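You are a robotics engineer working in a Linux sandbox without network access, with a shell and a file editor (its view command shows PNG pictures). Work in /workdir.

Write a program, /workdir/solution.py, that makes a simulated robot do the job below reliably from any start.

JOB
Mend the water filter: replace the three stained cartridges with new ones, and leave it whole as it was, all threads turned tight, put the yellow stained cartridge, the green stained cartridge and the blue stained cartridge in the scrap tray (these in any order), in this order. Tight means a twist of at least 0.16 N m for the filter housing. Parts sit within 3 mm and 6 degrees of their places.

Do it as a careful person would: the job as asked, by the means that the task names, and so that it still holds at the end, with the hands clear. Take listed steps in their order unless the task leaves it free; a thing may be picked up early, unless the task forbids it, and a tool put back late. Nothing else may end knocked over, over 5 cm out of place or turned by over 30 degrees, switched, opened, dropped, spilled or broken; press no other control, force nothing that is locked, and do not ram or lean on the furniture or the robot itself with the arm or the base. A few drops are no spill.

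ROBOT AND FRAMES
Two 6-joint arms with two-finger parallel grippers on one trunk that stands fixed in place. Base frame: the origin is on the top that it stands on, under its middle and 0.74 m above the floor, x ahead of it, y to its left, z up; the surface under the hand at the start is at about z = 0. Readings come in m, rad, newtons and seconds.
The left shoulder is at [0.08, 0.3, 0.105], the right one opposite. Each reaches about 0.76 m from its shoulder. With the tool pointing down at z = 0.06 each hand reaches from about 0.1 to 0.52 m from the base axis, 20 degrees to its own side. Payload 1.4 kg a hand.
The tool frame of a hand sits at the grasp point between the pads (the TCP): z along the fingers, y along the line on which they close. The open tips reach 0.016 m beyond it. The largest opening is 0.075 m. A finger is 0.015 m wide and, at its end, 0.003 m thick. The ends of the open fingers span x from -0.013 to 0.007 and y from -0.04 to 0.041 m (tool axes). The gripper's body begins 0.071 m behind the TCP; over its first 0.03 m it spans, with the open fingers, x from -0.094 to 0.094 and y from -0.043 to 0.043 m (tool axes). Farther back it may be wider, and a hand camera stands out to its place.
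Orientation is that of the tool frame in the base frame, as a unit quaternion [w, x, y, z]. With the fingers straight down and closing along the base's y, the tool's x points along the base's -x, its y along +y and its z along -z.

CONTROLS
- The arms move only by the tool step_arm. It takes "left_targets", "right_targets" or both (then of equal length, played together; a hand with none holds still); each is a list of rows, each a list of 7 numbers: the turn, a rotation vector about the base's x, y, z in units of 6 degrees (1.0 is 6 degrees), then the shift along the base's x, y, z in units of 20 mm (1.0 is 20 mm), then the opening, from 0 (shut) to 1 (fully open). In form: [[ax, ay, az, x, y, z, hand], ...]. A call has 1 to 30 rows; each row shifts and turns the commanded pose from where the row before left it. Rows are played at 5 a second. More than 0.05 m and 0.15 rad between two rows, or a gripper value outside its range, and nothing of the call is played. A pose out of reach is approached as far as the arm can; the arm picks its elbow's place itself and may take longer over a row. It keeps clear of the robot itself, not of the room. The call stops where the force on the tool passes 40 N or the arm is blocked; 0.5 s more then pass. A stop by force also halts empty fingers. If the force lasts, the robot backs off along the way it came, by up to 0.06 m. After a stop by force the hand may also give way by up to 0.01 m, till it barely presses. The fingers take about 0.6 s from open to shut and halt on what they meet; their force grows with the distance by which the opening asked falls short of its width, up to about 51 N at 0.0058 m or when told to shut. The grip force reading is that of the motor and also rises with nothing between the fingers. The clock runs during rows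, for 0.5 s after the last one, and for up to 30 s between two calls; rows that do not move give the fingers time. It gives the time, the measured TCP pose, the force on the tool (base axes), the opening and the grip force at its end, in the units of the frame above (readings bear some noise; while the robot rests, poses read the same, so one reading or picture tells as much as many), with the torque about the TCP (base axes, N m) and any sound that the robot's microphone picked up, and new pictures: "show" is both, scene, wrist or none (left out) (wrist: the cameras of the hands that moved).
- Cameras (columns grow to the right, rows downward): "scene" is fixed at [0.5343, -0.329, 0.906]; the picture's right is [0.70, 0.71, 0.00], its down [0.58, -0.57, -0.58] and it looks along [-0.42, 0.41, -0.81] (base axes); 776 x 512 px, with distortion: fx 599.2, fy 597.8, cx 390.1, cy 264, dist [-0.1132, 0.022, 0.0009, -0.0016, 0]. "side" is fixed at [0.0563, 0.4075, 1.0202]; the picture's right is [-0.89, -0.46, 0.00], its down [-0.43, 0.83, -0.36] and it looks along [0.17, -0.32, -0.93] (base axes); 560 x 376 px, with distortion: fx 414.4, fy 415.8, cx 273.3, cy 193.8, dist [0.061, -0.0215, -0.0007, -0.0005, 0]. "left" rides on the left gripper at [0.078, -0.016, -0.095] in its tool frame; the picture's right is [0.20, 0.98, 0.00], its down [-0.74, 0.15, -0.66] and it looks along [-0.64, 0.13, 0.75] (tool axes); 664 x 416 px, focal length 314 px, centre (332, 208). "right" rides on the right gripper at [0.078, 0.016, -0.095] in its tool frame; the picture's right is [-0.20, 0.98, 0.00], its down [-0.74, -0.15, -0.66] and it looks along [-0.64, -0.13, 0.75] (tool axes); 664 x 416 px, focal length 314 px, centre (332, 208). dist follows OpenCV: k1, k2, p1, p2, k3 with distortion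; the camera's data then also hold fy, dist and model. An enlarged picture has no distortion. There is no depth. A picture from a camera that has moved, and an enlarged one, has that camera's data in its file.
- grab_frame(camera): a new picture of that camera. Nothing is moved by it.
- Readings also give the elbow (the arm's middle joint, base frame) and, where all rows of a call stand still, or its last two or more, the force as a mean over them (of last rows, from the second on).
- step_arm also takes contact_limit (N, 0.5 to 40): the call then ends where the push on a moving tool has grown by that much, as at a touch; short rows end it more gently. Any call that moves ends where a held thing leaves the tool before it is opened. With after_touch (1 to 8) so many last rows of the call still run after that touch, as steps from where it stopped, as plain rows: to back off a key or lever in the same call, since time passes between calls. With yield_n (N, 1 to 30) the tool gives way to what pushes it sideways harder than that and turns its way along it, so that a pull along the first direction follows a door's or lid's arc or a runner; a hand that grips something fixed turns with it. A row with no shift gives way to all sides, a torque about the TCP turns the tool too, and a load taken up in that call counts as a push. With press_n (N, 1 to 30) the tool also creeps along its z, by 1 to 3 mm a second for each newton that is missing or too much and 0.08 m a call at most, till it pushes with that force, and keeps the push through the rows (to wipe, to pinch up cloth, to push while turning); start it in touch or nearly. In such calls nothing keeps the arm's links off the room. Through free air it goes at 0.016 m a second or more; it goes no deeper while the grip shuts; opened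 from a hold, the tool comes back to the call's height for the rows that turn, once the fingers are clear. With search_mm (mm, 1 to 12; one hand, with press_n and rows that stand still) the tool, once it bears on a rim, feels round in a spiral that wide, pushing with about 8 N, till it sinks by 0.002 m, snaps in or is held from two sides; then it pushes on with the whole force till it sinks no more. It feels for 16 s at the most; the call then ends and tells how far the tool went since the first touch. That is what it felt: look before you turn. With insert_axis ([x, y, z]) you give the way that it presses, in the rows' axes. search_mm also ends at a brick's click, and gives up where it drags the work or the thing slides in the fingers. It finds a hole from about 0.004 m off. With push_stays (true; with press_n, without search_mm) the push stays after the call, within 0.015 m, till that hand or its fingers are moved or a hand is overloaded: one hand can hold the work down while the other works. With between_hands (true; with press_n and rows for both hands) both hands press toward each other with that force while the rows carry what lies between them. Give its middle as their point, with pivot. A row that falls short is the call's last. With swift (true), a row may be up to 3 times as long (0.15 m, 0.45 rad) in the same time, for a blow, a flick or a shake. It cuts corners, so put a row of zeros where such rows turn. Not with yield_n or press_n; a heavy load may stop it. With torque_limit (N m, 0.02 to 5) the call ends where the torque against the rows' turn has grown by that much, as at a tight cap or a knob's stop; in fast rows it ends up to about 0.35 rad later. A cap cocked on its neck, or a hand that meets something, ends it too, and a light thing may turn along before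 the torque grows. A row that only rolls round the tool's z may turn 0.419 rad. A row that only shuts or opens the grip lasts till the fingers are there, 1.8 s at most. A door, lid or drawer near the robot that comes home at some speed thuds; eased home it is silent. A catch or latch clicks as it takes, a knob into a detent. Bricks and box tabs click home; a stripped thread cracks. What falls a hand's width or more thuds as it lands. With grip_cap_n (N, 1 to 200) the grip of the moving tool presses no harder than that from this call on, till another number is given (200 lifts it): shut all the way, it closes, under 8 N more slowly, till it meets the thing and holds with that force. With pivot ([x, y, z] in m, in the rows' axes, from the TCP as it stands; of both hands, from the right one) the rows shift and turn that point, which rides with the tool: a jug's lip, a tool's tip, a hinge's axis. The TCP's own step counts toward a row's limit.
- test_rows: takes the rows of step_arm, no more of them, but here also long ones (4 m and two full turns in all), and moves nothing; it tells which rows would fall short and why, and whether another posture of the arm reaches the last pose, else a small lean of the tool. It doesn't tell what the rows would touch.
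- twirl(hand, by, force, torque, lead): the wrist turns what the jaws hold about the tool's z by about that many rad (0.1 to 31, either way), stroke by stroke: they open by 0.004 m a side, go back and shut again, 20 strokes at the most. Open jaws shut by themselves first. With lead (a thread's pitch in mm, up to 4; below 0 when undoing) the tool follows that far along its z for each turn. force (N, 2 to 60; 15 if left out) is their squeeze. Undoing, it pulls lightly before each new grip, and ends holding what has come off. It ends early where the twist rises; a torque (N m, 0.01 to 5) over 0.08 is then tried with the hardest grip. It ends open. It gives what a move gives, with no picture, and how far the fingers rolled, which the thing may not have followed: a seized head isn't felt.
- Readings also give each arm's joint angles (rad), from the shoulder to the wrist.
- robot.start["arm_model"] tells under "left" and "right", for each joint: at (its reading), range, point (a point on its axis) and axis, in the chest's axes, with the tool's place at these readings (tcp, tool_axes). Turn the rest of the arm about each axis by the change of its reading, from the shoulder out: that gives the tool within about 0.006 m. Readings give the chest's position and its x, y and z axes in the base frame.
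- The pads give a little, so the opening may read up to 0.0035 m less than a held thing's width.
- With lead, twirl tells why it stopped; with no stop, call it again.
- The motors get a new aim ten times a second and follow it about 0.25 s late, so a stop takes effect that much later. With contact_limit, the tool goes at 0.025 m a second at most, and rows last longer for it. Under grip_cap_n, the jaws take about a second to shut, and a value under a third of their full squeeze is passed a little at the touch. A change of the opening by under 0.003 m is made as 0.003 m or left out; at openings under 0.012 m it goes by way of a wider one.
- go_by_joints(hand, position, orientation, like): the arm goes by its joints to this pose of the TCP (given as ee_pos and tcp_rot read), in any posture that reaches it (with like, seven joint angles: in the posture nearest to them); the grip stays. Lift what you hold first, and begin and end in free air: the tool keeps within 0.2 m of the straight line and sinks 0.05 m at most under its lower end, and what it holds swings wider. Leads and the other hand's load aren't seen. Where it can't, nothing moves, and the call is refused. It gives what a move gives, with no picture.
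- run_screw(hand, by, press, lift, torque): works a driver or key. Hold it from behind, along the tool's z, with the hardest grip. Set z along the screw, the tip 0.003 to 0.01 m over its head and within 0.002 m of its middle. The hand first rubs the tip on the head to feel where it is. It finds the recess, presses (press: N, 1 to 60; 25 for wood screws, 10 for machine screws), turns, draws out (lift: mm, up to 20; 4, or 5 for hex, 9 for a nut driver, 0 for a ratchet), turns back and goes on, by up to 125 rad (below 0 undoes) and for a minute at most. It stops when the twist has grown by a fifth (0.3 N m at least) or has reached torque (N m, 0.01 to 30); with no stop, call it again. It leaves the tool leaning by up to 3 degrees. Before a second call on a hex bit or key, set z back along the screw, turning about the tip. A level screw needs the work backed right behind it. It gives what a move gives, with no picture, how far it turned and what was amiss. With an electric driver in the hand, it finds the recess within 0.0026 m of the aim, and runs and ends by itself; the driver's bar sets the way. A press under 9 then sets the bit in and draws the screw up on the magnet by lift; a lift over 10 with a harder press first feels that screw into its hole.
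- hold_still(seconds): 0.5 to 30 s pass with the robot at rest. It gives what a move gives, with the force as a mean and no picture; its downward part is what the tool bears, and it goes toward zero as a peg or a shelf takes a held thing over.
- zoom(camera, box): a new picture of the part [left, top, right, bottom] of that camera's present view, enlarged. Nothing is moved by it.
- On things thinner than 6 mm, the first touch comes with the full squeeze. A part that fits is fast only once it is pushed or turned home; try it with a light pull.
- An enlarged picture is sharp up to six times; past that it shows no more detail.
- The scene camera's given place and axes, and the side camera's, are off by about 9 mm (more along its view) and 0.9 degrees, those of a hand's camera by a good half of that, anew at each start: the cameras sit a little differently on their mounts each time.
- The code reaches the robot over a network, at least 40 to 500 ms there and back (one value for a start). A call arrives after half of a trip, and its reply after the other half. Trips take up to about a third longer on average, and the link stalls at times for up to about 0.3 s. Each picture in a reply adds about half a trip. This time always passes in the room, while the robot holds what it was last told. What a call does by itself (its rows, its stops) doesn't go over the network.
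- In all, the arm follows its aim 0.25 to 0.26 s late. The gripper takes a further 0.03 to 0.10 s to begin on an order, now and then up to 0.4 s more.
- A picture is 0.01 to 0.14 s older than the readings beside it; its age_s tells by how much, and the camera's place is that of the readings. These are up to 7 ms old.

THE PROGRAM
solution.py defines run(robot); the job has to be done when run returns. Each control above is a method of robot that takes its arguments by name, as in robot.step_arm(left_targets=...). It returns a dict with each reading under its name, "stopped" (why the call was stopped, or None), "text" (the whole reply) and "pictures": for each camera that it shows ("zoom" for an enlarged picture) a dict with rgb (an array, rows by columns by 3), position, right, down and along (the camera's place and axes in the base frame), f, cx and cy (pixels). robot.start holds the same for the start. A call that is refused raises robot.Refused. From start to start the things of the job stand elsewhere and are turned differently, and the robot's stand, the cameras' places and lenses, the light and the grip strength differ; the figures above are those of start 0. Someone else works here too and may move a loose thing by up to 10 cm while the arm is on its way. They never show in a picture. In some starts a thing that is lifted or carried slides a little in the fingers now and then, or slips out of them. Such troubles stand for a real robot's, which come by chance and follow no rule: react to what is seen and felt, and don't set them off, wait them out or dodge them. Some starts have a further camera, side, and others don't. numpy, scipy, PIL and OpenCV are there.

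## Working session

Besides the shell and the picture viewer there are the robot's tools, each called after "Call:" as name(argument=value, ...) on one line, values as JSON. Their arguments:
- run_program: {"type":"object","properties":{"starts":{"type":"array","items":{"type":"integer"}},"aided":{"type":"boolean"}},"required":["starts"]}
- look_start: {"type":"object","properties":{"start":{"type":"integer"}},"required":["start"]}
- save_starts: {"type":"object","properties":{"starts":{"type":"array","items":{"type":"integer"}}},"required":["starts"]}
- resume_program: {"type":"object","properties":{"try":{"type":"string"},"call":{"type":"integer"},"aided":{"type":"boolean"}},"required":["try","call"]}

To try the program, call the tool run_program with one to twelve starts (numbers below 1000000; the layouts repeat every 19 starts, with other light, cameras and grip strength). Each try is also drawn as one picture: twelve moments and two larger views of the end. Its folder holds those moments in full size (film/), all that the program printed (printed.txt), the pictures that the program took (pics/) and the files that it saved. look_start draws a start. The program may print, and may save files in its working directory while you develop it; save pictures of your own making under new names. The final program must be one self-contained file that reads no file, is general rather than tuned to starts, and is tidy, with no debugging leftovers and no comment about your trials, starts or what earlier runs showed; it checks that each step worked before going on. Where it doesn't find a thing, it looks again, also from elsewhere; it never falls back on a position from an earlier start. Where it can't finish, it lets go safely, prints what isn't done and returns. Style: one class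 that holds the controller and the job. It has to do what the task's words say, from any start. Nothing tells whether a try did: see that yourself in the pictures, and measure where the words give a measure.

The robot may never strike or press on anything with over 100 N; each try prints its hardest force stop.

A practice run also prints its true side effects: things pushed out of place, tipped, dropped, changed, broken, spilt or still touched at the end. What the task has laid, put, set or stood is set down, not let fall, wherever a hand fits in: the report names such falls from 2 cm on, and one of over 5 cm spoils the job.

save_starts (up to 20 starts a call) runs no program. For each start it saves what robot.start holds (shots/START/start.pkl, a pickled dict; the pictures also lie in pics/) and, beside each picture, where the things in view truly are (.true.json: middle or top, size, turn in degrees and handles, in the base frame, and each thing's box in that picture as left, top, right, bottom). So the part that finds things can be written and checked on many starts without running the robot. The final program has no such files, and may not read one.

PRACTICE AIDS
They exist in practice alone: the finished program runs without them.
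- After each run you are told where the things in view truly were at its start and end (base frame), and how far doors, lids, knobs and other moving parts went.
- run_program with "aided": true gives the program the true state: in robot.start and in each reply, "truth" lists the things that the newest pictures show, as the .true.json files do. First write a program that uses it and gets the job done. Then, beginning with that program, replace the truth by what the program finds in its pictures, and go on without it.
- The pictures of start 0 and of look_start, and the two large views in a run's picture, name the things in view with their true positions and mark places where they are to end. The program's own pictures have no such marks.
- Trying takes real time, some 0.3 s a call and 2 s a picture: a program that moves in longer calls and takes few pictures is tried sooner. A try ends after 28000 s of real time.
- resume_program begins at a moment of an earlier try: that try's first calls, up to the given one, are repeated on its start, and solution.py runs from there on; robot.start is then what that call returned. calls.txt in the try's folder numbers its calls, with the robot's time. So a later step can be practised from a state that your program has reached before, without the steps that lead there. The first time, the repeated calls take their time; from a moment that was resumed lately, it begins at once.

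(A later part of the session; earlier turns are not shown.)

```bash
cd /workdir && cat src/d_class.py
```

```text
class FilterMender:
    """The controller and the job. A RuntimeError is a setback, after which the job is resumed."""

    def __init__(self, robot):
        self.robot, self.reading = robot, robot.start
        self.random = np.random.default_rng(0)
        self.arms = [Record(name=name, side=side, model=np.zeros(18), sights=[], tips=None,
                            lag=np.outer([-1, 1], FRICTION_LAG), gap=FULL_GAP, load=None,
                            grasp=None, rest=None) for name, side in SIDES.items()]
        for arm in self.arms:
            arm.first = arm.command = self.motors(arm)
        self.cameras = {name: Record(turn=np.eye(3), shift=np.zeros(3), doubt=FIXED_DOUBT,
                                     first=None)
                        for name in ('scene', 'side') if name in robot.start['pictures']}
        self.centre = self.row = self.tray = None
        self.housings, self.stained, self.new = ({
            colour: make_thing(name.format(colour), colour, bands(colour), depth)
            for colour in COLOURS} for name, bands, depth in (
                ('the housing of the {} station', lambda colour: HOUSING_BANDS, .013),
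                ('the {} stained cartridge', partial(cartridge_bands, pleats='brown'), .022),
                ('the new {} cartridge', partial(cartridge_bands, pleats='pale'), .022)))
        self.things = [*self.housings.values(), *self.stained.values(), *self.new.values()]
        for housing in self.housings.values():
            housing.free, housing.tight = False, True

    # ------------------------------------------------------------ readings and controls

    def call(self, control, **arguments):
        try:
            reply = getattr(self.robot, control)(**arguments)
        except self.robot.Refused as refusal:
            raise RuntimeError(f'{control} was refused: {refusal}') from refusal
        if 'left_joint angles' in reply:
            self.reading = reply
        return reply

    def read(self, arm, name):
        return np.array(self.reading[f'{arm.name}_{name}'], float)

    def motors(self, arm):
        return np.delete(self.read(arm, 'joint angles'), 2)

    def angles(self, arm):
        """The angles of the links, which trail their motors by the backlash."""
        q = self.motors(arm)
        return q + BACKLASH * np.clip((q - arm.command) / .008, -1, 1)

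    def pose(self, arm):
        return true_pose(arm.side, self.angles(arm), arm.model)[:2]

    def send(self, arm, commands, **options):
        """Play commanded joint angles as rows; tells whether they all ran."""
        commands = np.vstack([arm.command, *commands])
        places, axes, _ = forward(arm.side, commands)
        rows, opening = [], arm.gap / FULL_GAP
        for i in range(1, len(commands)):
            spin, shift = turn_vector(axes[i] @ axes[i - 1].T), places[i] - places[i - 1]
            count = int(max(np.linalg.norm(spin) / .145, np.linalg.norm(shift) / .048)) + 1
            rows += [[*(np.r_[spin / (6 * DEG), shift / .02] / count).tolist(), opening]] * count
        rows += [[0.] * 6 + [opening]] * (1 if rows else 2)
        arm.command, arm.rest = commands[-1], None
        for first in range(0, len(rows), 30):
            reply = self.call('step_arm', **{f'{arm.name}_targets': rows[first:first + 30]},
                              **options)
            if reply['stopped']:
                self.realign(arm)
                if options:
                    return False
                raise RuntimeError(f"the {arm.name} arm was {reply['stopped']}")
        return True

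    def realign(self, arm):
        """Set the commanded pose to the measured one, so that it is known again."""
        arm.command = self.motors(arm)
        self.call('go_by_joints', hand=arm.name, position=self.read(arm, 'ee_pos').tolist(),
                  orientation=self.read(arm, 'tcp_rot').tolist(),
                  like=self.read(arm, 'joint angles').tolist())

    def drive(self, arm, path, learn=.5, **options):
        """Follow joint angles, each command leading by the lag that friction gives its joint."""
        start = anchor = self.angles(arm)
        lead, way, commands = arm.command - anchor, np.zeros(6), []
        for q in path:
            going = (way * (q - anchor) > 0) | (np.abs(q - anchor) > .003)
            start = np.where(going & (way * (q - anchor) < 0), anchor, start)
            way, anchor = np.where(going, np.sign(q - anchor), way), np.where(going, q, anchor)
            lead = np.where(going, np.where(way > 0, arm.lag[1], arm.lag[0]), lead)
            commands.append(np.clip(anchor + lead, JOINT_LOW + .005, JOINT_HIGH - .005))
        done = self.send(arm, commands, **options)
        for joint in np.flatnonzero(np.abs(anchor - start) > .006) if done else ():
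            lag = np.clip((arm.command - self.angles(arm))[joint] * way[joint], -.01, .05)
            known = arm.lag[int(way[joint] > 0)]
            known[joint] += learn * (lag * way[joint] - known[joint])
        return done

    def straight(self, arm, start, end, step=.015, swing=.08):
        """Joint angles along the straight way between two poses."""
        spin, shift = turn_vector(end[1] @ start[1].T), end[0] - start[0]
        t = eased(int(max(np.linalg.norm(shift) / step, np.linalg.norm(spin) / swing)) + 1)[:, None]
        path = true_angles(arm.side, start[0] + t * shift, turn(t * spin) @ start[1], arm.model)
        if joint_margin(path).min() < 0:
            raise RuntimeError(f'the {arm.name} arm cannot reach along its way')
        return path

    def line(self, arm, place, axes, step=.015, swing=.08, **options):
        return self.drive(arm, self.straight(arm, self.pose(arm), (place, axes), step, swing),
                          **options)

    def approach(self, arm, place, axes, tolerance):
        """Come down to a pose by a run-up, repeated until the lags it learns put the tool there."""
        goal = true_angles(arm.side, place, axes, arm.model)
        back = true_angles(arm.side, place + .015 * UP, axes, arm.model) - goal
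        back[[0, 4, 5]] = 1e-6
        start = goal + np.sign(back) * np.maximum(np.abs(back), [.008, .012, .012, .012, .012, .012])
        point = arm.grasp.foot if arm.load else np.zeros(3)
        for _ in range(4):
            lead_in = self.straight(arm, self.pose(arm), true_pose(arm.side, start, arm.model))
            self.drive(arm, [*lead_in, start, *start + np.outer(eased(4), goal - start)], learn=.9)
            now, turned = self.pose(arm)
            miss = now - place + (turned - axes) @ point
            if np.linalg.norm(miss * [1, 1, .5]) < tolerance:
                break

    def set_fingers(self, arm, gap):
        arm.gap = gap
        self.send(arm, [])

    def holds(self, arm, thing):
        return (abs(self.read(arm, 'finger_gap') - 2 * thing.radius + .001) < .003
                and self.read(arm, 'finger_force') > 6)

    def grip(self, arm, thing):
        self.set_fingers(arm, 2 * thing.radius - SQUEEZE)
        if not self.holds(arm, thing):
            self.set_fingers(arm, arm.gap)
        if not self.holds(arm, thing):
            raise RuntimeError(f'the fingers did not get hold of {thing.name}')

    # ------------------------------------------------------------ what stands where

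    def station(self, colour):
        return self.centre + (COLOURS.index(colour) - 1) * STATION_PITCH * heading(self.row)

    def placed(self, *but):
        return [thing for thing in self.things if thing.site not in (None, 'hand')
                and not any(thing is other for other in but)]

    def filter_parts(self):
        return ([ring(colour, self.station(colour)) for colour in COLOURS]
                + [housing for housing in self.housings.values() if housing.tight])

    def blinds(self, *but):
        """Everything that may hide something else from a camera."""
        necks = [part([(.025, 0, NECK_HEIGHT, 'white')], self.station(c)) for c in COLOURS]
        return self.placed(*but) + necks

    def robot_base(self):
        return np.mean([arm.model[6:9] for arm in self.arms], 0) * [1, 1, 0]

    def solids(self, *but):
        """Everything that stands on the table; the leaflet leans behind the filter."""
        base = self.robot_base()
        found = [column(base, .05, .12), column(base, .025, 1)]
        found += [column(base + arm_base(arm.side) * [1, 1, 0], .05, .16) for arm in self.arms]
        found += [column(t.foot, t.radius, t.length, t.axis) for t in self.placed(*but)]
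        if self.centre is not None:
            axes, origin = about(2, self.row), self.centre * [1, 1, 0]
            found += [solid(origin + axes @ centre, half, radius, axes @ about(0, lean))
                      for centre, half, radius, lean in FILTER_SOLIDS]
        if self.tray:
            axes = about(2, self.tray.angle)
            for i, sign in product((0, 1), (-1, 1)):
                centre = self.tray.centre + sign * TRAY_HALF[i] * axes[:, i] + TRAY_RIM / 2 * UP
                half = np.r_[np.where(np.arange(2) == i, .002, TRAY_HALF), TRAY_RIM / 2]
                found.append(solid(centre, half, 0, axes))
        return found

    def clearance(self, arm, q, but=(), loaded=True, gap=FULL_GAP):
        """For each posture: the least distance of the arm, and of its load, from anything."""
        place, axes, joints = true_pose(arm.side, q, arm.model)
        balls = hand_balls(arm.side, gap)
        if arm.load and loaded:
            balls = np.vstack([balls, load_balls(arm.grasp)])
        points = place[..., None, :] + balls[:, :3] @ np.swapaxes(axes, -1, -2)
        other = self.robot_base() + arm_base(-arm.side) * [1, 1, 0]
        solids = self.solids(*but) + [column(other, .1, .5)]
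        upper = joints[..., 1:2, :] - joints[..., :1, :]
        offset = points - joints[..., :1, :]
        along = np.clip((offset * upper).sum(-1) / (upper * upper).sum(-1), 0, 1)[..., None]
        height = points[..., 2] + .008 * (np.arange(len(balls)) < 2)
        nearest = np.minimum(np.minimum(distance(points, solids), height),
                             np.linalg.norm(offset - along * upper, axis=-1) - .04)
        forearm = distance(forearm_points(arm.side, q, joints), solids) - .045
        return np.minimum((nearest - balls[:, 3]).min(-1), forearm.min(-1))

    # ------------------------------------------------------------ travelling

    def route(self, arm, goal):
        """Joint angles of start, two waypoints and goal of a short way that keeps clear."""
        start = self.angles(arm)
        ends = self.clearance(arm, np.array([start, goal]))
        t = np.linspace(0, 3, 37)[:, None]
        blend = np.maximum(1 - np.abs(t - np.arange(4)), 0)
        mean = start + np.outer([.25, .75], goal - start)
        spread, best = np.outer([1, 1], [.2, .2, .25, .25, .15, .15]), None
        for count in (1, 60, 50, 50, 40, 40):
            noise = self.random.normal(size=(count, 2, 6)) + self.random.normal(size=(count, 1, 6))
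            noise[0] = 0
            routes = np.concatenate([np.tile(start, (count, 1, 1)), mean + .7 * spread * noise,
                                     np.tile(goal, (count, 1, 1))], 1)
            q = blend @ routes
            steps = np.linalg.norm(np.diff(q, axis=1), axis=-1)
            gone = np.cumsum(steps, 1)
            wanted = np.minimum(np.minimum(ends[0] + .04 * gone, ends[1] + .04 * (gone[:, -1:] - gone)),
                                .025)
            lack = np.maximum(wanted - self.clearance(arm, q[:, 1:]) - .002, 0).max(1)
            limit = np.minimum(joint_margin(routes[:, 1:3]).min(1) - .05, 0)
            cost = gone[:, -1] + 150 * lack - 30 * limit
            order = np.argsort(cost)
            if best is None or cost[order[0]] < best[0]:
                best = cost[order[0]], lack[order[0]], routes[order[0]]
            if count == 1 and best[1] == 0:
                return np.array([start, goal])
            if count > 1:
                mean, spread = best[2][1:3], .7 * spread
        if best[1] > .012:
            raise RuntimeError(f'the {arm.name} arm finds no clear way')
        return best[2]

    def travel(self, arm, goal):
        route = self.route(arm, goal)
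        gone = np.r_[0, np.cumsum(np.abs(np.diff(route, axis=0)).max(1) + 1e-6)]
        t = gone[-1] * eased(int(gone[-1] / .075) + 2)
        self.drive(arm, np.column_stack([np.interp(t, gone, angles) for angles in route.T]))
        if arm.load and not self.holds(arm, arm.load):
            raise RuntimeError(f'{arm.load.name} slipped out of the fingers')
        if np.linalg.norm(self.pose(arm)[0] - true_pose(arm.side, goal, arm.model)[0]) > .024:
            raise RuntimeError(f'the {arm.name} arm met something on its way')

    def rest(self, arm, outward=REST_TURNS[0], reach=.23):
        """Fold the arm above everything; turned outward, it is in nobody's way."""
        if arm.rest != outward:
            azimuth = arm.side * outward
            place = arm_base(arm.side) + reach * heading(azimuth) + .125 * UP
            self.travel(arm, inverse(arm.side, place, attitude(azimuth, 25 * DEG)))
            arm.rest = outward

    def make_room(self, arm):
        for other in self.arms:
            if other is not arm:
                self.rest(other)

    # ------------------------------------------------------------ the fixed cameras

    def fixed_view(self, name, **zoom):
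        reply = self.call('zoom' if zoom else 'grab_frame', camera=name, **zoom)
        camera = self.cameras[name]
        view = make_view(reply['pictures']['zoom' if zoom else name], camera.doubt, name)
        view.eye, view.axes = camera.turn @ view.eye + camera.shift, camera.turn @ view.axes
        if camera.first is None:
            camera.first = view.rgb
        view.blinds = [link for arm in self.arms
                       for link in link_parts(arm.side, self.angles(arm), arm.model)]
        return view

    def enlarged(self, view, target, half):
        """The part of a fixed camera's view round the target; a hand camera is near enough."""
        if view.name not in self.cameras:
            return view
        size = np.array(view.rgb.shape[1::-1])
        reach = half * view.focal[0] / np.linalg.norm(target - view.eye) * size / size[1]
        reach = np.minimum(reach, size / 2 - 1)
        centre = np.clip(project(view, target), reach, size - reach)
        return self.fixed_view(view.name, box=[int(x) for x in (*centre - reach, *centre + reach)])

    def survey(self):
        """Lists of views of the table: by the fixed cameras past the arms, then by the hands."""
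        for outward in REST_TURNS:
            for arm in self.arms:
                self.rest(arm, outward)
            yield [self.fixed_view(name) for name in self.cameras]
        for arm in self.arms:
            self.make_room(arm)
            for outward in SWEEP_TURNS:
                self.rest(arm, outward, .19)
                yield [self.hand_view(arm)]
< truncated lines 289-788 >
...= way.place + (entry - .011) * UP
            self.line(arm, pressed, way.axes, step=.004, learn=0)
            if self.load_height(arm, target) > max(entry - .006, entry / 2):
                self.wiggle(arm, pressed, way.axes)
            if self.load_height(arm, target) < max(entry - .006, entry / 2):
                if thing.bands is not HOUSING_BANDS:
                    self.lower(arm, way, target)
                return self.release(arm, way, target, 'station')
            self.line(arm, way.place + (entry + .015) * UP, way.axes, step=.005, learn=0)
        self.line(arm, way.above, way.axes, step=.01)
        raise RuntimeError(f'{thing.name} does not go on its station')

    def wiggle(self, arm, place, axes):
        """Circle and twist the load a little while it bears lightly on a rim."""
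        t = np.linspace(0, 1, 25)[1:]
        radius = .004 * np.sin(np.pi * t)[:, None]
        self.drive(arm, true_angles(arm.side, place + radius * heading(4 * np.pi * t),
                                    about(2, .2 * np.sin(2 * np.pi * t)) @ axes, arm.model), learn=0)

    def transfer(self, thing, site):
        """Bring the thing to its station or the tray, by way of the table if need be."""
        targets = [self.seat(thing)] if site == 'station' else self.tray_places(thing)
        merit, arm, grasp, target = self.plan(thing, targets, site)
        if merit < .15:
            return self.park(thing, site)
        self.pick(arm, thing, grasp)
        if site == 'station':
            return self.insert(arm)
        rim = self.tray.centre + grid(TRAY_RIM * UP, TRAY_HALF, .04) @ about(2, -self.tray.angle)
        near, before = self.best_way(arm, thing, arm.grasp, target, site).hover, self.tray.centre
        self.measure_tray(self.look(arm, rim, self.placed(), near, []))
        self.set_down(arm, part(thing.bands, target.foot + self.tray.centre - before), site)

    def park(self, thing, site):
        """Stand the thing on the table, where it can be taken again for the given site."""
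        goal = self.seat(thing) if site == 'station' else self.tray_places(thing)[0]
        merit, arm, grasp, target = self.plan(thing, self.table_places(thing), 'table',
                                              self.merits(thing, goal, site))
        if not merit:
            raise RuntimeError(f'no way was found to move {thing.name}')
        self.pick(arm, thing, grasp)
        self.set_down(arm, target, 'table')

    def stand_up(self, thing):
        """Stand a fallen thing on the table; first, if need be, drag it clear or lay it anew."""
        places = self.table_places(thing)[::2]
        plans = [self.plan(thing, places, 'table')]
        if plans[0][0] < .25:
            onward = np.max([self.merits(thing, place, 'table') for place in places[:60:6]], 0)
            centres = np.array([place.foot for place in places]) + thing.radius * UP
            roomy = centres[distance(centres, self.solids(thing)) > .08]
            targets = [centred(thing.bands, centre, axis) for centre in roomy[::2]
                       for axis in heading(SPINS[::2])]
            plans.append(self.plan(thing, targets, 'table', onward))
        merit, arm, grasp, target = max(plans, key=lambda plan: plan[0] * (1 + (plan is plans[0])))
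        if merit < .12 and thing.site != 'hand' and self.drag(thing):
            return
        if not merit:
            raise RuntimeError(f'no way was found to move {thing.name}')
        self.pick(arm, thing, grasp)
        self.set_down(arm, target, 'table')

    def plan_drag(self, thing, arms):
        """The arm, the pose just above the thing's back, and the shift that gives it most room."""
        way = Record(merit=0)
        for arm, tilt in product(arms, np.array([90, -90, 70, -70]) * DEG):
            grasp = grasp_of(thing, tilt, thing.length / 2, thing.radius + .032)
            place, axes, hover, merit = self.ways(arm, thing, grasp, thing, .04, thing.radius)
            merit *= ramp(-axes[:, 2, 2], .6, 1)
            i = merit.argmax()
            if merit[i] > way.merit:
                way = Record(merit=merit[i], arm=arm, place=place[i], axes=axes[i], hover=hover[i])
        if not way.merit:
            return None
        shifts = np.arange(7)[:, None, None] * .01 * heading(SPINS)
        core = thing.foot + np.outer(np.linspace(.01, thing.length - .01, 5), thing.axis)
        room = distance(core + shifts[..., None, :], self.solids(thing))
        gain = (np.minimum(room, .07).mean(-1)
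                - 9 * (room[0].min() - np.minimum.accumulate(room.min(-1))))
        q = true_angles(way.arm.side, way.place + shifts, way.axes, way.arm.model)
        hand = np.minimum(self.clearance(way.arm, q, [thing], gap=thing.radius), joint_margin(q))
        gain[np.minimum.accumulate(hand) < .002] = -1
        way.shift = shifts.reshape(-1, 3)[gain.argmax()]
        return way if gain.max() > gain[0, 0] + .003 else None

    def drag(self, thing):
        """Slide a lying thing clear under the fingertips; tells whether there was a way to."""
        way = self.plan_drag(thing, self.arms)
        if not way:
            return False
        arm = way.arm
        self.inspect(arm, thing, way.hover)
        way = thing.fallen and self.plan_drag(thing, [arm])
        if not way:
            return True
        self.travel(arm, way.hover)
        self.set_fingers(arm, thing.radius)
        self.approach(arm, way.place + .012 * way.axes[:, 2], way.axes, .003)
        place, axes, _ = forward(arm.side, arm.command)
        self.send(arm, [inverse(arm.side, place + t * way.shift, axes)
                        for t in [0] * 8 + [*eased(20)]], press_n=3)
        self.realign(arm)
        self.line(arm, self.pose(arm)[0] + .05 * UP, way.axes, step=.006)
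        thing.foot = thing.foot + way.shift
        self.set_fingers(arm, FULL_GAP)
        self.inspect(arm, thing, self.angles(arm))
        return True

    # ------------------------------------------------------------ the threads

    def plan_strokes(self, housing, arms):
        """The longest stroke that has room: the arm, the axes at its ends, and the way in."""
        best, target = Record(value=0), part(housing.bands, housing.foot)
        for arm, tilt in product(arms, TILTS[:7]):
            grasp = grasp_of(housing, tilt)
            _, axes, _, merit = self.ways(arm, housing, grasp, target, 0)
            _, _, hover, access = self.ways(arm, housing, grasp, target, .045)
            for first, steps in product(range(len(SPINS)), range(3, 10)):
                span = np.arange(first, first + steps + 1) % len(SPINS)
                entry = span[access[span].argmax()]
                value = (min(merit[span].min(), 1.5 * access[entry], .5) * steps ** .7
                         * (1 - .5 * abs(tilt - 20 * DEG)) * (1 + .1 * merit[span].mean()))
                if value > best.value:
                    best = Record(value=value, arm=arm, ends=axes[span[[0, -1]]],
                                  entry=axes[entry], hover=hover[entry])
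        if not best.value:
            raise RuntimeError(f'there is no room to turn {housing.name}')
        return best

    def wind(self, housing, way, amount):
        """Turn a housing by strokes, undoing it if way is 1; tells whether the thread ended."""
        strokes = self.plan_strokes(housing, self.arms)
        arm, turned, ended = strokes.arm, 0, False
        self.inspect(arm, housing, strokes.hover)
        strokes = self.plan_strokes(housing, [arm])
        first, last = strokes.ends[::way]
        self.travel(arm, strokes.hover)
        self.check(arm, housing)
        self.line(arm, housing.foot + housing.grip_height * UP, strokes.entry)
        while turned < amount and not ended:
            place = housing.foot + housing.grip_height * UP
            self.line(arm, place, first, swing=.11)
            self.grip(arm, housing)
            housing.free = housing.tight = False
            before = self.pose(arm)[1]
            if way < 0:
                ended = self.tightening_stroke(arm, place - .002 * UP, last)
            elif housing.foot[2] < DECK + THREAD_RISE / 2:
                self.line(arm, place + .002 * UP, last, swing=.1, learn=0)
            else:
                ended = not self.line(arm, place + .003 * UP, last, swing=.1, learn=0,
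                                      torque_limit=.4)
            step = abs(turn_vector(self.pose(arm)[1] @ before.T)[2])
            height = housing.foot[2] + way * step * THREAD_PITCH / (2 * np.pi)
            housing.foot = np.r_[housing.foot[:2], np.clip(height, DECK, DECK + THREAD_RISE)]
            turned += step
            self.set_fingers(arm, FULL_GAP)
        self.line(arm, place, strokes.entry, swing=.11)
        self.line(arm, place + .04 * UP, strokes.entry)
        return arm, ended

    def tightening_stroke(self, arm, place, last):
        """One clockwise stroke; tells whether the twist of a tight thread was felt."""
        if self.line(arm, place, last, swing=.075, learn=0, torque_limit=.3):
            if self.read(arm, 'moment')[2] < TIGHT_TWIST - .1:
                return False
        felt = 0
        for _ in range(5):
            command = forward(arm.side, arm.command)
            onward = inverse(arm.side, command[0], about(2, -4 * DEG) @ command[1])
            if joint_margin(onward) < .01:
                break
            self.send(arm, [onward])
            felt += self.read(arm, 'moment')[2] > TIGHT_TWIST
            if felt == 2:
                return True
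        return False

    def unscrew(self, housing):
        risen = (housing.foot[2] - DECK) / THREAD_PITCH * 2 * np.pi * (not housing.tight)
        self.wind(housing, 1, max(THREAD_TURN - risen, 0) + 2.2)
        housing.free = True

    def tighten(self, housing):
        arm, tight = self.wind(housing, -1, THREAD_TURN + 2.5 * np.pi)
        self.inspect(arm, housing, self.angles(arm))
        if not (tight and housing.seated and housing.foot[2] < DECK + .002):
            housing.seated = housing.seated and housing.foot[2] < DECK + THREAD_RISE / 2
            raise RuntimeError(f'{housing.name} did not come tight')
        housing.tight, housing.foot, housing.axis = True, self.station(housing.colour), UP

    # ------------------------------------------------------------ the job

    def next_step(self):
        """The first thing that is still to do, or None."""
        if self.centre is None:
            return self.find_filter
        for arm in self.arms:
            if len(arm.sights) < 6:
                return partial(self.calibrate, arm)
        if not self.tray:
            return self.find_tray
        if any(thing.site is None for thing in self.things):
            return self.find_things
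        held = [arm.load for arm in self.arms if arm.load]
        for thing in held or self.things:
            if thing.fallen and not (thing.site == 'tray' and thing is self.stained[thing.colour]):
                return partial(self.stand_up, thing)
        for colour in COLOURS:
            housing, stained, new = self.housings[colour], self.stained[colour], self.new[colour]
            if housing.site == 'station' and not (housing.free or new.seated and housing.seated):
                return partial(self.unscrew, housing)
            if not new.seated:
                if housing.site in ('station', 'hand'):
                    return partial(self.park, housing, 'station')
                if stained.site in ('station', 'hand'):
                    return partial(self.park, stained, 'tray')
                return partial(self.transfer, new, 'station')
            if not housing.seated:
                return partial(self.transfer, housing, 'station')
            if not housing.tight:
                return partial(self.tighten, housing)
        for stained in held or self.stained.values():
            if stained.site != 'tray':
                return partial(self.transfer, stained, 'tray')
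        return None

    def free_hands(self):
        """After a setback: note a lost load, let go of what is fixed, and rise into free air."""
        for arm in (arm for arm in self.arms if arm.rest is None):
            if arm.load and not self.holds(arm, arm.load):
                arm.load.foot = carried(arm.grasp, *self.pose(arm)).foot
                arm.load.site, arm.load = None, None
            if not arm.load and arm.gap < FULL_GAP:
                self.set_fingers(arm, FULL_GAP)
            place, axes = self.pose(arm)
            q = true_angles(arm.side, place + np.outer(np.arange(1, 13) * .01, UP), axes, arm.model)
            q = np.vstack([self.angles(arm), q[np.cumprod(joint_margin(q) > .04) > 0]])
            self.drive(arm, q[:np.minimum(self.clearance(arm, q), .02).argmax() + 1], learn=0)

    def begin(self):
        for arm in self.arms:
            self.realign(arm)
            x, y, _ = self.pose(arm)[0]
            self.line(arm, np.array([x - .04, y, .2]), attitude(0., 20 * DEG))

    def attempt(self, step):
        """Take a step; tells whether it went without a setback."""
        try:
            step()
            return True
        except RuntimeError as setback:
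            print(f'Setback: {setback}.')
            if step != self.free_hands:
                self.attempt(self.free_hands)
            return False

    def not_done(self):
        left = [f'{new.name} is not in the filter' for new in self.new.values() if not new.seated]
        left += [f'{item.name} is not tight' for item in self.housings.values() if not item.tight]
        return left + [f'{stained.name} is not in the scrap tray'
                       for stained in self.stained.values() if stained.site != 'tray']

    def put_aside(self, arm):
        """Set the load down on the table, standing or lying, so that the job can be given up."""
        thing = arm.load
        places = self.table_places(thing)[:60:3]
        places += [centred(thing.bands, place.foot + thing.radius * UP, axis)
                   for place in places[:5] for axis in heading(SPINS[::3])]
        merit, _, _, target = self.plan(thing, places, 'table')
        if not merit:
            raise RuntimeError(f'no place was found for {thing.name}')
        self.set_down(arm, target, 'table')

    def work(self):
        setbacks = 0
        for _ in range(90):
            step = self.next_step()
            if step is None or setbacks > 20:
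                break
            if not self.attempt(step):
                setbacks += 8 if step == self.find_things else 1
        for arm in self.arms:
            if arm.load:
                self.attempt(partial(self.put_aside, arm))
        for arm in self.arms:
            self.attempt(partial(self.rest, arm))
        left = self.not_done()
        print(f"Not done: {'; '.join(left)}." if left else 'The job is done.')


def run(robot):
    mender = FilterMender(robot)
    mender.attempt(mender.begin)
    mender.work()
```

```bash
cd /workdir && sed -n 288,560p src/d_class.py
```

```text
                yield [self.hand_view(arm)]

    def set_filter(self, centre, row):
        """Move the filter in the mind, and with it all that stands on its stations."""
        if self.centre is not None:
            axes = about(2, row - self.row)
            for thing in self.things:
                if thing.site == 'station':
                    thing.foot, thing.axis = centre + axes @ (thing.foot - self.centre), axes @ thing.axis
        self.centre, self.row = np.r_[centre[:2], DECK], row

    def find_filter(self):
        """Find the filter, and correct the fixed cameras by how it looks to them."""
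        for views in self.survey():
            found = []
            for whole in views:
                _, centre, row = sight_filter(whole)
                if centre is None:
                    continue
                feet = [centre + k * STATION_PITCH * heading(row) for k in (-1, 0, 1)]
                parts = [*map(ring, COLOURS, feet), *(part(HOUSING_BANDS, foot) for foot in feet)]
                view = self.enlarged(whole, centre + .05 * UP, .15)
                seen = fit(view, parts, [0, 0, .15, .03, .03, 0], wide=True)
                if seen.share > .35 and seen.score > .55:
                    found.append((seen.share * seen.score * -view.axes[2, 2], view.name, view, seen))
            if found:
                break
        else:
            raise RuntimeError('the filter was not found')
        first, centre, last = (item.foot for item in max(found)[3].parts[:3])
        self.set_filter(centre, np.arctan2(*(last - first)[1::-1]))
        for thing in (*self.housings.values(), *self.stained.values()):
            thing.foot, thing.site, thing.seated = self.station(thing.colour), 'station', True
        for _, name, view, seen in (sight for sight in found if sight[1] in self.cameras):
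            camera, (first, there, last) = self.cameras[name], (item.foot for item in seen.parts[:3])
            spin = about(2, self.row - np.arctan2(*(last - first)[1::-1]))
            camera.turn = spin @ seen.view.axes @ view.axes.T
            camera.shift = centre + spin @ (seen.view.eye - there) - camera.turn @ view.eye
            camera.doubt = CORRECTED_DOUBT

    def find_tray(self):
        for views in self.survey():
            score, centre, angle = max((sight_tray(view, self.blinds()) for view in views),
                                       key=lambda found: found[0])
            if score > .7:
                self.tray = Record(centre=centre, angle=angle)
                return
        raise RuntimeError('the scrap tray was not found')

    def candidates(self, view, thing, centre, half):
        """The best few (score, part) for where the thing may stand or, once moved, lie."""
        others, solids = self.blinds(thing), self.solids(thing)
        spots = grid(centre * [1, 1, 0], half, .005)
        spots[:, 2] = self.floor(spots)
        lying, changed, found = [], np.ones(view.rgb.shape[:2], np.float32), []
        if thing.foot is not None:
            lying = heading(SPINS if thing.bands is HOUSING_BANDS else SPINS[:12])
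        if thing.bands is HOUSING_BANDS and view.name in self.cameras:
            changed = changes(view.rgb, self.cameras[view.name].first)
        for (height, axes), on_deck in product(((thing.length / 2, [UP]), (thing.radius, lying)),
                                               (False, True)):
            centres = spots[(spots[:, 2] > TRAY_FLOOR) == on_deck] + height * UP
            centres = centres[distance(centres, solids) > thing.radius - .008]
            found += [(score * (1 - .3 * on_deck), item) for axis in axes for score, item
                      in sightings(view, thing.bands, centres, axis, others, changed)]
        best = []
        for score, item in sorted(found, key=lambda pair: -pair[0]):
            if score > .45 and not any(np.linalg.norm(middle(item) - middle(other)) < .03
                                       and upright(item) == upright(other) for _, other in best):
                best.append((score, item))
        return best[:4]

    def examine(self, view, thing, guess):
        """How well, from 0 to 1, the thing's outline fits near the guess, and the part that fits."""
        score, share = (.45, .28) if self.in_tray(middle(guess)) else (.62, .45)
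        guesses, freedom = [guess], ON_TABLE
        if not upright(guess) or guess.foot[2] > DECK / 2:
            freedom = ANYHOW
        if not upright(guess) and thing.bands is HOUSING_BANDS:
            guesses.append(centred(thing.bands, middle(guess), -guess.axis))
        for wide in (False, True):
            fits = [fit(view, [item], freedom, self.blinds(thing), wide) for item in guesses]
            seen = max(fits, key=lambda seen: seen.score + .2 * seen.share + .1 * (seen is fits[0]))
            if seen.score > score and seen.share > share and seen.edges > 25:
                return seen.score * seen.share, seen.parts[0]
        return 0, None

    def settle(self, thing, findings):
        """Take the best of the findings to be the thing; tells whether there was any."""
        quality, item = max(findings, key=lambda found: found[0], default=(0, None))
        if quality:
            thing.foot, thing.axis, thing.seated = item.foot, item.axis, False
            thing.site = 'tray' if self.in_tray(middle(item)) else 'table'
            thing.fallen = not upright(item) or item.foot[2] > DECK / 2
            if item.axis[2] > .95 and np.linalg.norm(item.foot - self.seat(thing).foot) < .025:
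                thing.site, thing.fallen = 'station', False
        return quality > 0

    def floor(self, places):
        """The height of the surface at the places: table, tray or the filter's deck."""
        centre, half, _, _ = FILTER_SOLIDS[0]
        local = (places - self.centre) @ about(2, self.row) - centre
        return DECK * (np.abs(local) < half)[..., :2].all(-1) + TRAY_FLOOR * self.in_tray(places)

    def in_tray(self, places, margin=0.):
        if not self.tray:
            return np.zeros(places.shape[:-1], bool)
        local = (places - self.tray.centre) @ about(2, self.tray.angle)
        return (np.abs(local[..., :2]) < TRAY_HALF - margin).all(-1)

    def find_things(self):
        """Find every thing whose place is not known; one that was lost gets a close look too."""
        lost = [thing for thing in self.things if thing.site is None and thing.foot is not None]
        for thing in lost:
            seat = self.seat(thing)
            if np.linalg.norm((thing.foot - seat.foot)[:2]) < .1:
                thing.site, thing.foot, thing.axis, thing.fallen = 'station', seat.foot, UP, False
                if self.seek(self.nearest_arm(thing), thing):
                    return
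        for views in self.survey():
            for thing in (thing for thing in self.things if thing.site is None):
                guesses = sorted(((score, view, guess) for view in views for score, guess
                                  in self.candidates(view, thing, TABLE_MIDDLE, TABLE_HALF)),
                                 key=lambda found: -found[0])
                self.settle(thing, [self.examine(self.enlarged(view, middle(item), .15), thing, item)
                                    for score, view, item in guesses[:5]
                                    if score > .75 * guesses[0][0]])
            missing = [thing for thing in self.things if thing.site is None]
            if not missing:
                break
        else:
            raise RuntimeError(f'{missing[0].name} was not found')
        for thing in lost:
            self.inspect(self.nearest_arm(thing), thing)

    def nearest_arm(self, thing):
        return min(self.arms, key=lambda arm: bool(arm.load)
                   + abs(np.linalg.norm(middle(thing) - arm_base(arm.side)) - .35))

    # ------------------------------------------------------------ the hand cameras

    def hand_view(self, arm):
        """A picture from the hand, placed by the arm's model; a load is measured in it too."""
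        picture = self.call('grab_frame', camera=arm.name)['pictures'][arm.name]
        view = make_view(picture, HAND_DOUBTS[(len(arm.sights) + 4) // 5], arm.name)
        (place, axes), (eye, optics) = self.pose(arm), camera_mount(arm.side, arm.model)
        view.eye, view.axes = place + axes @ eye, axes @ optics
        fingers = finger_parts(self.read(arm, 'finger_gap'))
        view.blinds = [carried(item, place, axes) for item in fingers]
        if arm.load:
            self.measure_load(arm, view)
            view.blinds.append(carried(arm.grasp, place, axes))
        return view

    def viewpoints(self, arm, points, blinds, room=.02, along=None):
        """Postures near the points, and how well the hand camera sees them from each.

        If a direction is given, it is better to look along it, either way.
        """
        draw, centre = partial(self.random.uniform, size=700), points.mean(0)
        radial = np.arctan2(*(centre - arm_base(arm.side))[1::-1])
        azimuth = radial + draw(-1, 1) * draw(.3, 1.7)
        tilt = draw(0, .65)
        if arm.load:
            tilt = np.arctan2(-arm.grasp.axis[0], -arm.grasp.axis[2]) + draw(-.25, .1)
        place = centre - draw(-.03, .2)[:, None] * heading(azimuth + draw(-.6, .6))
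        place[:, 2] = draw(.14, .27)
        axes = attitude(azimuth, tilt)
        q = true_angles(arm.side, place, axes, arm.model)
        usable = joint_margin(q) > .08
        usable[usable] = self.clearance(arm, q[usable]) > room
        place, axes, (eye, optics) = place[usable], axes[usable], camera_mount(arm.side, arm.model)
        local = (points - place[:, None]) @ axes
        sight = (local - eye) @ optics
        shown = (np.abs(sight[..., :2]) < sight[..., 2:] * [.95, .6]).all(-1)
        shown &= ~hidden(local, eye, finger_parts(arm.gap) + ([arm.grasp] if arm.load else []))
        eyes = place + axes @ eye
        shown &= ~hidden(np.broadcast_to(points, local.shape), eyes[:, None], blinds)
        if not shown.any():
            raise RuntimeError(f'the {arm.name} hand finds no place to look from')
        slant = 1 if along is None else ramp(np.abs(unit(eyes - centre) @ along), -.2, .75)
        return q[usable], slant * (shown * ramp(sight[..., 2], .7, .22)).mean(1)

    def look(self, arm, points, blinds, near, visited, along=None):
        """Take a picture of the points from a posture like near and unlike those visited."""
        self.make_room(arm)
        q, shown = self.viewpoints(arm, points, blinds, along=along)
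        merit = shown - (0 if near is None else .25 * np.linalg.norm(q - near, axis=1))
        for old in visited:
            merit -= .5 * ramp(np.linalg.norm(q - old, axis=1), .7, 0)
        visited.append(q[merit.argmax()])
        self.travel(arm, visited[-1])
        return self.hand_view(arm)

    def calibrate(self, arm):
        """Learn the arm's errors from views of the filter in postures that differ widely."""
        self.make_room(arm)
        parts, visited, brightest = self.filter_parts(), [], 0
        while len(arm.sights) < 6:
            if len(visited) > 11:
                raise RuntimeError(f'the {arm.name} hand camera does not see the filter')
            q, shown = self.viewpoints(arm, marks(parts), [], .04 if arm.sights else .055)
            novelty = np.min([np.linalg.norm(q - old, axis=1) for old in visited] or [0 * shown], 0)
            merit = np.minimum(shown, .65) + .3 * np.minimum(novelty, 1.5) * (len(arm.sights) > 0)
            high = true_pose(arm.side, q, arm.model)[0][:, 2] > .17
            visited.append(q[(merit + .1 * shown + .2 * np.minimum(novelty, .5) + high).argmax()])
            self.travel(arm, visited[-1])
            view = self.hand_view(arm)
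            brightest = np.maximum(brightest, view.rgb.max(2))
            tips = fingertips(brightest)
            arm.tips = None if tips is None else (tips - view.centre) / view.focal
            seen = fit(view, parts, STILL, self.blinds(*parts), wide=True)
            if seen.edges > 100 and seen.share > .45 and seen.score > .6:
                floor = camera_spread(seen.pivot - seen.view.eye, (.1 * DEG, .0005))
                spread = np.linalg.inv(seen.certainty + np.eye(6)) + floor
                arm.sights.append((self.angles(arm), seen.view.eye, seen.view.axes, seen.pivot,
                                   np.linalg.cholesky(np.linalg.inv(spread)).T))
                self.solve_model(arm)

    def solve_model(self, arm):
        q, eyes, optics, pivots, weights = map(np.array, zip(*arm.sights))
        levers = np.einsum('nj,nji->ni', pivots - eyes, optics)
        first = forward(arm.side, arm.first)[0]

        def misses(model):
            place, axes, _ = true_pose(arm.side, q, model)
            eye, mount = camera_mount(arm.side, model)
            seem = np.c_[turn_vector(axes @ mount @ optics.transpose(0, 2, 1)),
                         place + np.einsum('nij,nj->ni', axes, eye + levers @ mount.T) - pivots]
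            found = [model / MODEL_SPREAD, np.einsum('nij,nj->ni', weights, seem).ravel(),
                     (true_pose(arm.side, arm.first, model)[0] - first) / [.025, .025, .012]]
            if arm.tips is not None:
                sight = (FINGERTIP + np.outer([-1, 1], [0, .039, 0]) - eye) @ mount
                found.append((sight[:, :2] / sight[:, 2:] - arm.tips).ravel() / .002)
            return np.concatenate(found)

        arm.model = least_squares(misses, arm.model, x_scale=MODEL_SPREAD, loss='soft_l1',
                                  f_scale=2., max_nfev=25).x

    def measure_filter(self, view, close=False):
        """Update the filter's place; gives the view as corrected by it, or None.

        From close by, only the rings are trusted.
        """
        parts = self.filter_parts()[:3 if close else None]
        for wide in (False,) if close else (False, True):
            seen = fit(view, parts, FILTER_SHIFTS[int(wide)], self.blinds(*parts), wide)
            if seen.edges > (20 if close else 50) and seen.share > .5 and (close or seen.score > .6):
                first, centre, last = (item.foot for item in seen.parts[:3])
                self.set_filter(centre, np.arctan2(*(last - first)[1::-1]))
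                return seen.view
        return None

    def measure(self, view, thing):
        """Update the thing's place from a view of a hand camera; tells whether it was seen."""
        if thing.site != 'station':
            findings = [self.examine(view, thing, thing)]
            if findings[0][0] < .5:
                findings += [self.examine(view, thing, guess) for _, guess
                             in self.candidates(view, thing, middle(thing), .14)]
            return self.settle(thing, findings) and (thing.site != 'station'
                                                     or self.measure(view, thing))
        view = self.measure_filter(view)
        if view is None:
            return False
        for wide in (False, True):
            seen = fit(view, [thing], ON_STATION, self.blinds(thing), wide)
            if seen.edges > 30 and seen.share > .45 and seen.score > .55:
                thing.foot, thing.axis = seen.parts[0].foot, seen.parts[0].axis
                offset = thing.foot - self.station(thing.colour)
                thing.seated = (np.hypot(*offset[:2]) < .004 and thing.axis[2] > np.cos(4 * DEG)
                                and offset[2] < self.seat_height(thing) + .003)
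                return True
```

```bash
cd /workdir && sed -n 560,795p src/d_class.py
```

```text
                return True
        return False

    def seat_height(self, thing):
        return THREAD_RISE if thing.bands is HOUSING_BANDS else 0.

    def station_marks(self, colour):
        rings = [ring(other, self.station(other)) for other in (*COLOURS, colour)]
        return marks(rings + [housing for housing in self.housings.values() if housing.tight])[::2]

    def seek(self, arm, thing, near=None):
        """Measure a thing with the hand camera, from up to three places; tells if it was seen."""
        points, visited = marks([thing]), []
        blinds = [other for other in self.placed(thing) if other.site != 'station']
        if thing.site == 'station':
            points = np.vstack([points, points, self.station_marks(thing.colour)])
        else:
            blinds = self.placed(thing)
        along = thing.axis if thing.fallen and near is None else None
        for _ in range(3):
            if self.measure(self.look(arm, points, blinds, near, visited, along), thing):
                return True
        if not thing.tight:
            thing.site, thing.seated = None, False
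        return False

    def inspect(self, arm, thing, near=None):
        if not self.seek(arm, thing, near):
            raise RuntimeError(f'{thing.name} is not where it was')

    def check(self, arm, thing):
        """A last look from just above a thing; gives the small shift that it shows."""
        seen = fit(self.hand_view(arm), [thing], NEARBY, self.blinds(thing))
        if seen.sought > 40 and seen.share < .35 and seen.score < .85:
            raise RuntimeError(f'{thing.name} has been moved')
        before = thing.foot
        if seen.edges > 30:
            thing.foot = seen.parts[0].foot
        return thing.foot - before

    def measure_tray(self, view):
        """Update the tray's place; if it has gone, it has to be found again with all it holds."""
        score, centre, angle = sight_tray(view, self.blinds(), self.tray)
        if score < .6:
            self.tray = None
            for thing in (thing for thing in self.things if thing.site == 'tray'):
                thing.site = None
            raise RuntimeError('the scrap tray has been moved')
        self.tray = Record(centre=centre, angle=angle)

    def measure_load(self, arm, view):
        """Update how the load lies in the fingers."""
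        place, axes = self.pose(arm)
        view = Record(**{**vars(view), 'doubt': (.02 * DEG, .0001)})
        for wide in (False, True):
            seen = fit(view, [carried(arm.grasp, place, axes)], IN_FINGERS * (1 + wide), (), wide,
                       axes, place)
            if seen.edges > 30 and seen.share > .45:
                arm.grasp = seen_from(seen.parts[0], place, axes)
                return True
        return False

    # ------------------------------------------------------------ planning grasps

    def rise(self, thing, site):
        """How far the thing has to go straight up to be free, and the open hand to be above it."""
        if site == 'station' and thing.bands is HOUSING_BANDS:
            return CARTRIDGE_LENGTH + .012 - THREAD_RISE
        return .06

    def ways(self, arm, thing, grasp, target, rise, gap=FULL_GAP):
        """Tool poses that have the grasped thing at the target, for each spin, with their merit."""
        axes = frame(target.axis) @ about(2, SPINS) @ frame(grasp.axis).T
        place = target.foot - axes @ grasp.foot
        heights = np.outer([0, rise / 2, rise], UP)[:, None]
        q = true_angles(arm.side, place + heights, axes, arm.model)
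        merit = ramp(joint_margin(q).min(0), .05, .2)
        usable = merit > 0
        if usable.any():
            room = self.clearance(arm, q[:, usable], [thing], False, gap).min(0)
            merit[usable] = np.minimum(merit[usable], ramp(room, .003, .022))
        merit *= 1 - .15 * np.abs(q[0, :, 4] - np.pi / 2) - .08 * np.abs(q[0, :, 5])
        return place, axes, q[2], merit

    def best_way(self, arm, thing, grasp, target, site):
        rise = self.rise(thing, site)
        place, axes, hover, merit = self.ways(arm, thing, grasp, target, rise)
        i = merit.argmax()
        if merit[i] <= 0:
            raise RuntimeError(f'the {arm.name} hand has no room for {thing.name}')
        return Record(place=place[i], axes=axes[i], hover=hover[i], above=place[i] + rise * UP)

    def merits(self, thing, target, site):
        """For each arm and grasp: how well the thing can be taken from the target or put there."""
        rise = self.rise(thing, site)
        return np.array([[self.ways(arm, thing, grasp, target, rise)[3].max() * (1 - .02 * rank)
                          for rank, grasp in enumerate(grasps(thing))] for arm in self.arms])

    def seat(self, thing):
        return part(thing.bands, self.station(thing.colour) + self.seat_height(thing) * UP)

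    def tray_places(self, thing):
        """Places in the tray, those first that have room around them and leave most to the rest."""
        axes = about(2, self.tray.angle)
        feet = self.tray.centre + grid(TRAY_FLOOR * UP, TRAY_HALF - .039, .02) @ axes.T
        others = [middle(other) for other in self.placed(thing)]
        room = np.linalg.norm((feet[:, None] - others)[..., :2], axis=-1).min(1)
        far = np.linalg.norm(feet - self.centre, axis=1)
        order = np.argsort(-np.minimum(room, .075) - .05 * far)
        return [part(thing.bands, feet[i]) for i in order if room[i] > .05]

    def table_places(self, thing):
        """Bare places on the table, those first that have room around them and are near."""
        feet = grid(TABLE_MIDDLE, (.25, .45), .025)
        free = np.any([bare(self.fixed_view(name), feet, thing.radius + .015)
                       for name in self.cameras], 0)
        room = distance(feet + .02 * UP, self.solids(thing)) - thing.radius
        ahead = (feet - self.centre) @ heading(self.row + np.pi / 2)
        reach = np.min([np.linalg.norm((feet - arm_base(arm.side))[:, :2], axis=1)
                        for arm in self.arms], 0)
        cost = (np.linalg.norm(feet - self.station(thing.colour), axis=1) + 5 * np.maximum(.07 - room, 0)
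                + 2 * np.maximum(.22 - reach, 0) + 2 * np.maximum(.14 - ahead, 0))
        free &= (room > .025) & ~self.in_tray(feet, -.03) & (ahead > -.05)
        return [part(thing.bands, feet[i]) for i in np.argsort(cost) if free[i]]

    def plan(self, thing, targets, site, onward=None):
        """The (merit, arm, grasp, target) for a transfer; onward are the merits of its next goal."""
        holder = [arm for arm in self.arms if arm.load is thing]
        source = None if holder else self.merits(thing, thing, thing.site)
        best = (0, None, None, None)
        for rank, target in enumerate(targets[:60]):
            if best[0] > .8 - .015 * rank:
                break
            there = self.merits(thing, target, site)
            if holder:
                arm, grasp = holder[0], holder[0].grasp
                merit = self.ways(arm, thing, grasp, target, self.rise(thing, site))[3].max()
            else:
                both = np.minimum(source, there) + .01 * (source + there) * (source * there > 0)
                i, k = np.unravel_index(both.argmax(), both.shape)
                merit, arm, grasp = both[i, k], self.arms[i], grasps(thing)[k]
            if onward is not None:
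                merit = min(merit, .05 + np.minimum(there, onward).max())
            if merit * (1 - .01 * rank) > best[0]:
                best = (merit * (1 - .01 * rank), arm, grasp, target)
        return best

    # ------------------------------------------------------------ handling

    def pick(self, arm, thing, grasp):
        if arm.load is thing:
            return
        self.inspect(arm, thing, self.best_way(arm, thing, grasp, thing, thing.site).hover)
        way = self.best_way(arm, thing, grasp, thing, thing.site)
        self.travel(arm, true_angles(arm.side, way.place + .055 * UP, way.axes, arm.model))
        self.approach(arm, way.place + self.check(arm, thing), way.axes, .002)
        self.grip(arm, thing)
        grasp = seen_from(thing, *self.pose(arm))
        grasp.foot[1] -= (grasp.foot - (grasp.foot @ grasp.axis) * grasp.axis)[1]
        if thing.site == 'station' and thing.bands is HOUSING_BANDS:
            before = self.pose(arm)[0]
            self.line(arm, before + .011 * UP, way.axes, step=.005, learn=0)
            thing.free = self.pose(arm)[0][2] > before[2] + .003
            if not thing.free:
                raise RuntimeError(f'{thing.name} is still on its thread')
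        arm.load, arm.grasp, thing.site, thing.seated = thing, grasp, 'hand', False
        self.line(arm, way.above, way.axes, step=.01, learn=.3)
        if not self.holds(arm, thing):
            raise RuntimeError(f'{thing.name} slipped out of the fingers')

    def load_height(self, arm, target):
        """How far the foot of the load still is above the target."""
        return (carried(arm.grasp, *self.pose(arm)).foot - target.foot)[2]

    def lower(self, arm, way, target):
        """Let the load down until it sinks no more."""
        height = np.inf
        for push in (.002, .006, .01, .014):
            self.line(arm, way.place - push * UP, way.axes, step=.005, learn=0)
            before, height = height, self.load_height(arm, target)
            if before - height < .0015:
                break
        if height > .007:
            raise RuntimeError(f'{arm.load.name} does not come down')

    def release(self, arm, way, target, site):
        thing, left = arm.load, carried(arm.grasp, *self.pose(arm))
        self.set_fingers(arm, FULL_GAP)
        thing.foot, thing.axis, thing.site, arm.load = left.foot, target.axis, site, None
        self.line(arm, way.place + .06 * UP, way.axes, step=.01)
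        self.inspect(arm, thing, self.angles(arm))

    def set_down(self, arm, target, site):
        thing = arm.load
        self.travel(arm, self.best_way(arm, thing, arm.grasp, target, site).hover)
        view = self.hand_view(arm)
        if site == 'tray':
            self.measure_tray(view)
        way = self.best_way(arm, thing, arm.grasp, target, site)
        self.line(arm, way.place + .012 * UP, way.axes)
        self.lower(arm, way, target)
        self.release(arm, way, target, site)

    def line_up(self, arm, way, height):
        """Bring the load to that height over its seat, by what the hand camera shows of both."""
        for _ in range(4):
            self.approach(arm, way.place + height * UP, way.axes, .0012)
            self.measure_filter(self.hand_view(arm), close=True)
            target, load = self.seat(arm.load), carried(arm.grasp, *self.pose(arm))
            way.place, way.axes = upright_pose(arm.grasp, way.axes, target)
            if np.hypot(*(load.foot - target.foot)[:2]) < .0013 and load.axis[2] > np.cos(2 * DEG):
                break
        return target

    def insert(self, arm):
        """Put the load on its station: a cartridge over the spigot, a housing over the neck."""
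        thing, visited = arm.load, []
        near = self.best_way(arm, thing, arm.grasp, self.seat(thing), 'station').hover
        blinds = [other for other in self.placed() if other.site != 'station']
        points = self.station_marks(thing.colour)
        if not any(self.measure_filter(self.look(arm, points, blinds, near, visited))
                   for _ in range(3)):
            raise RuntimeError('the filter is not where it was')
        way = self.best_way(arm, thing, arm.grasp, self.seat(thing), 'station')
        entry = (NECK_HEIGHT - THREAD_RISE) if thing.bands is HOUSING_BANDS else SPIGOT_HEIGHT
        self.travel(arm, way.hover)
        for _ in range(3):
            target = self.line_up(arm, way, entry + .005)
            pressed = way.place + (entry - .011) * UP
            self.line(arm, pressed, way.axes, step=.004, learn=0)
            if self.load_height(arm, target) > max(entry - .006, entry / 2):
                self.wiggle(arm, pressed, way.axes)
            if self.load_height(arm, target) < max(entry - .006, entry / 2):
                if thing.bands is not HOUSING_BANDS:
                    self.lower(arm, way, target)
                return self.release(arm, way, target, 'station')
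```

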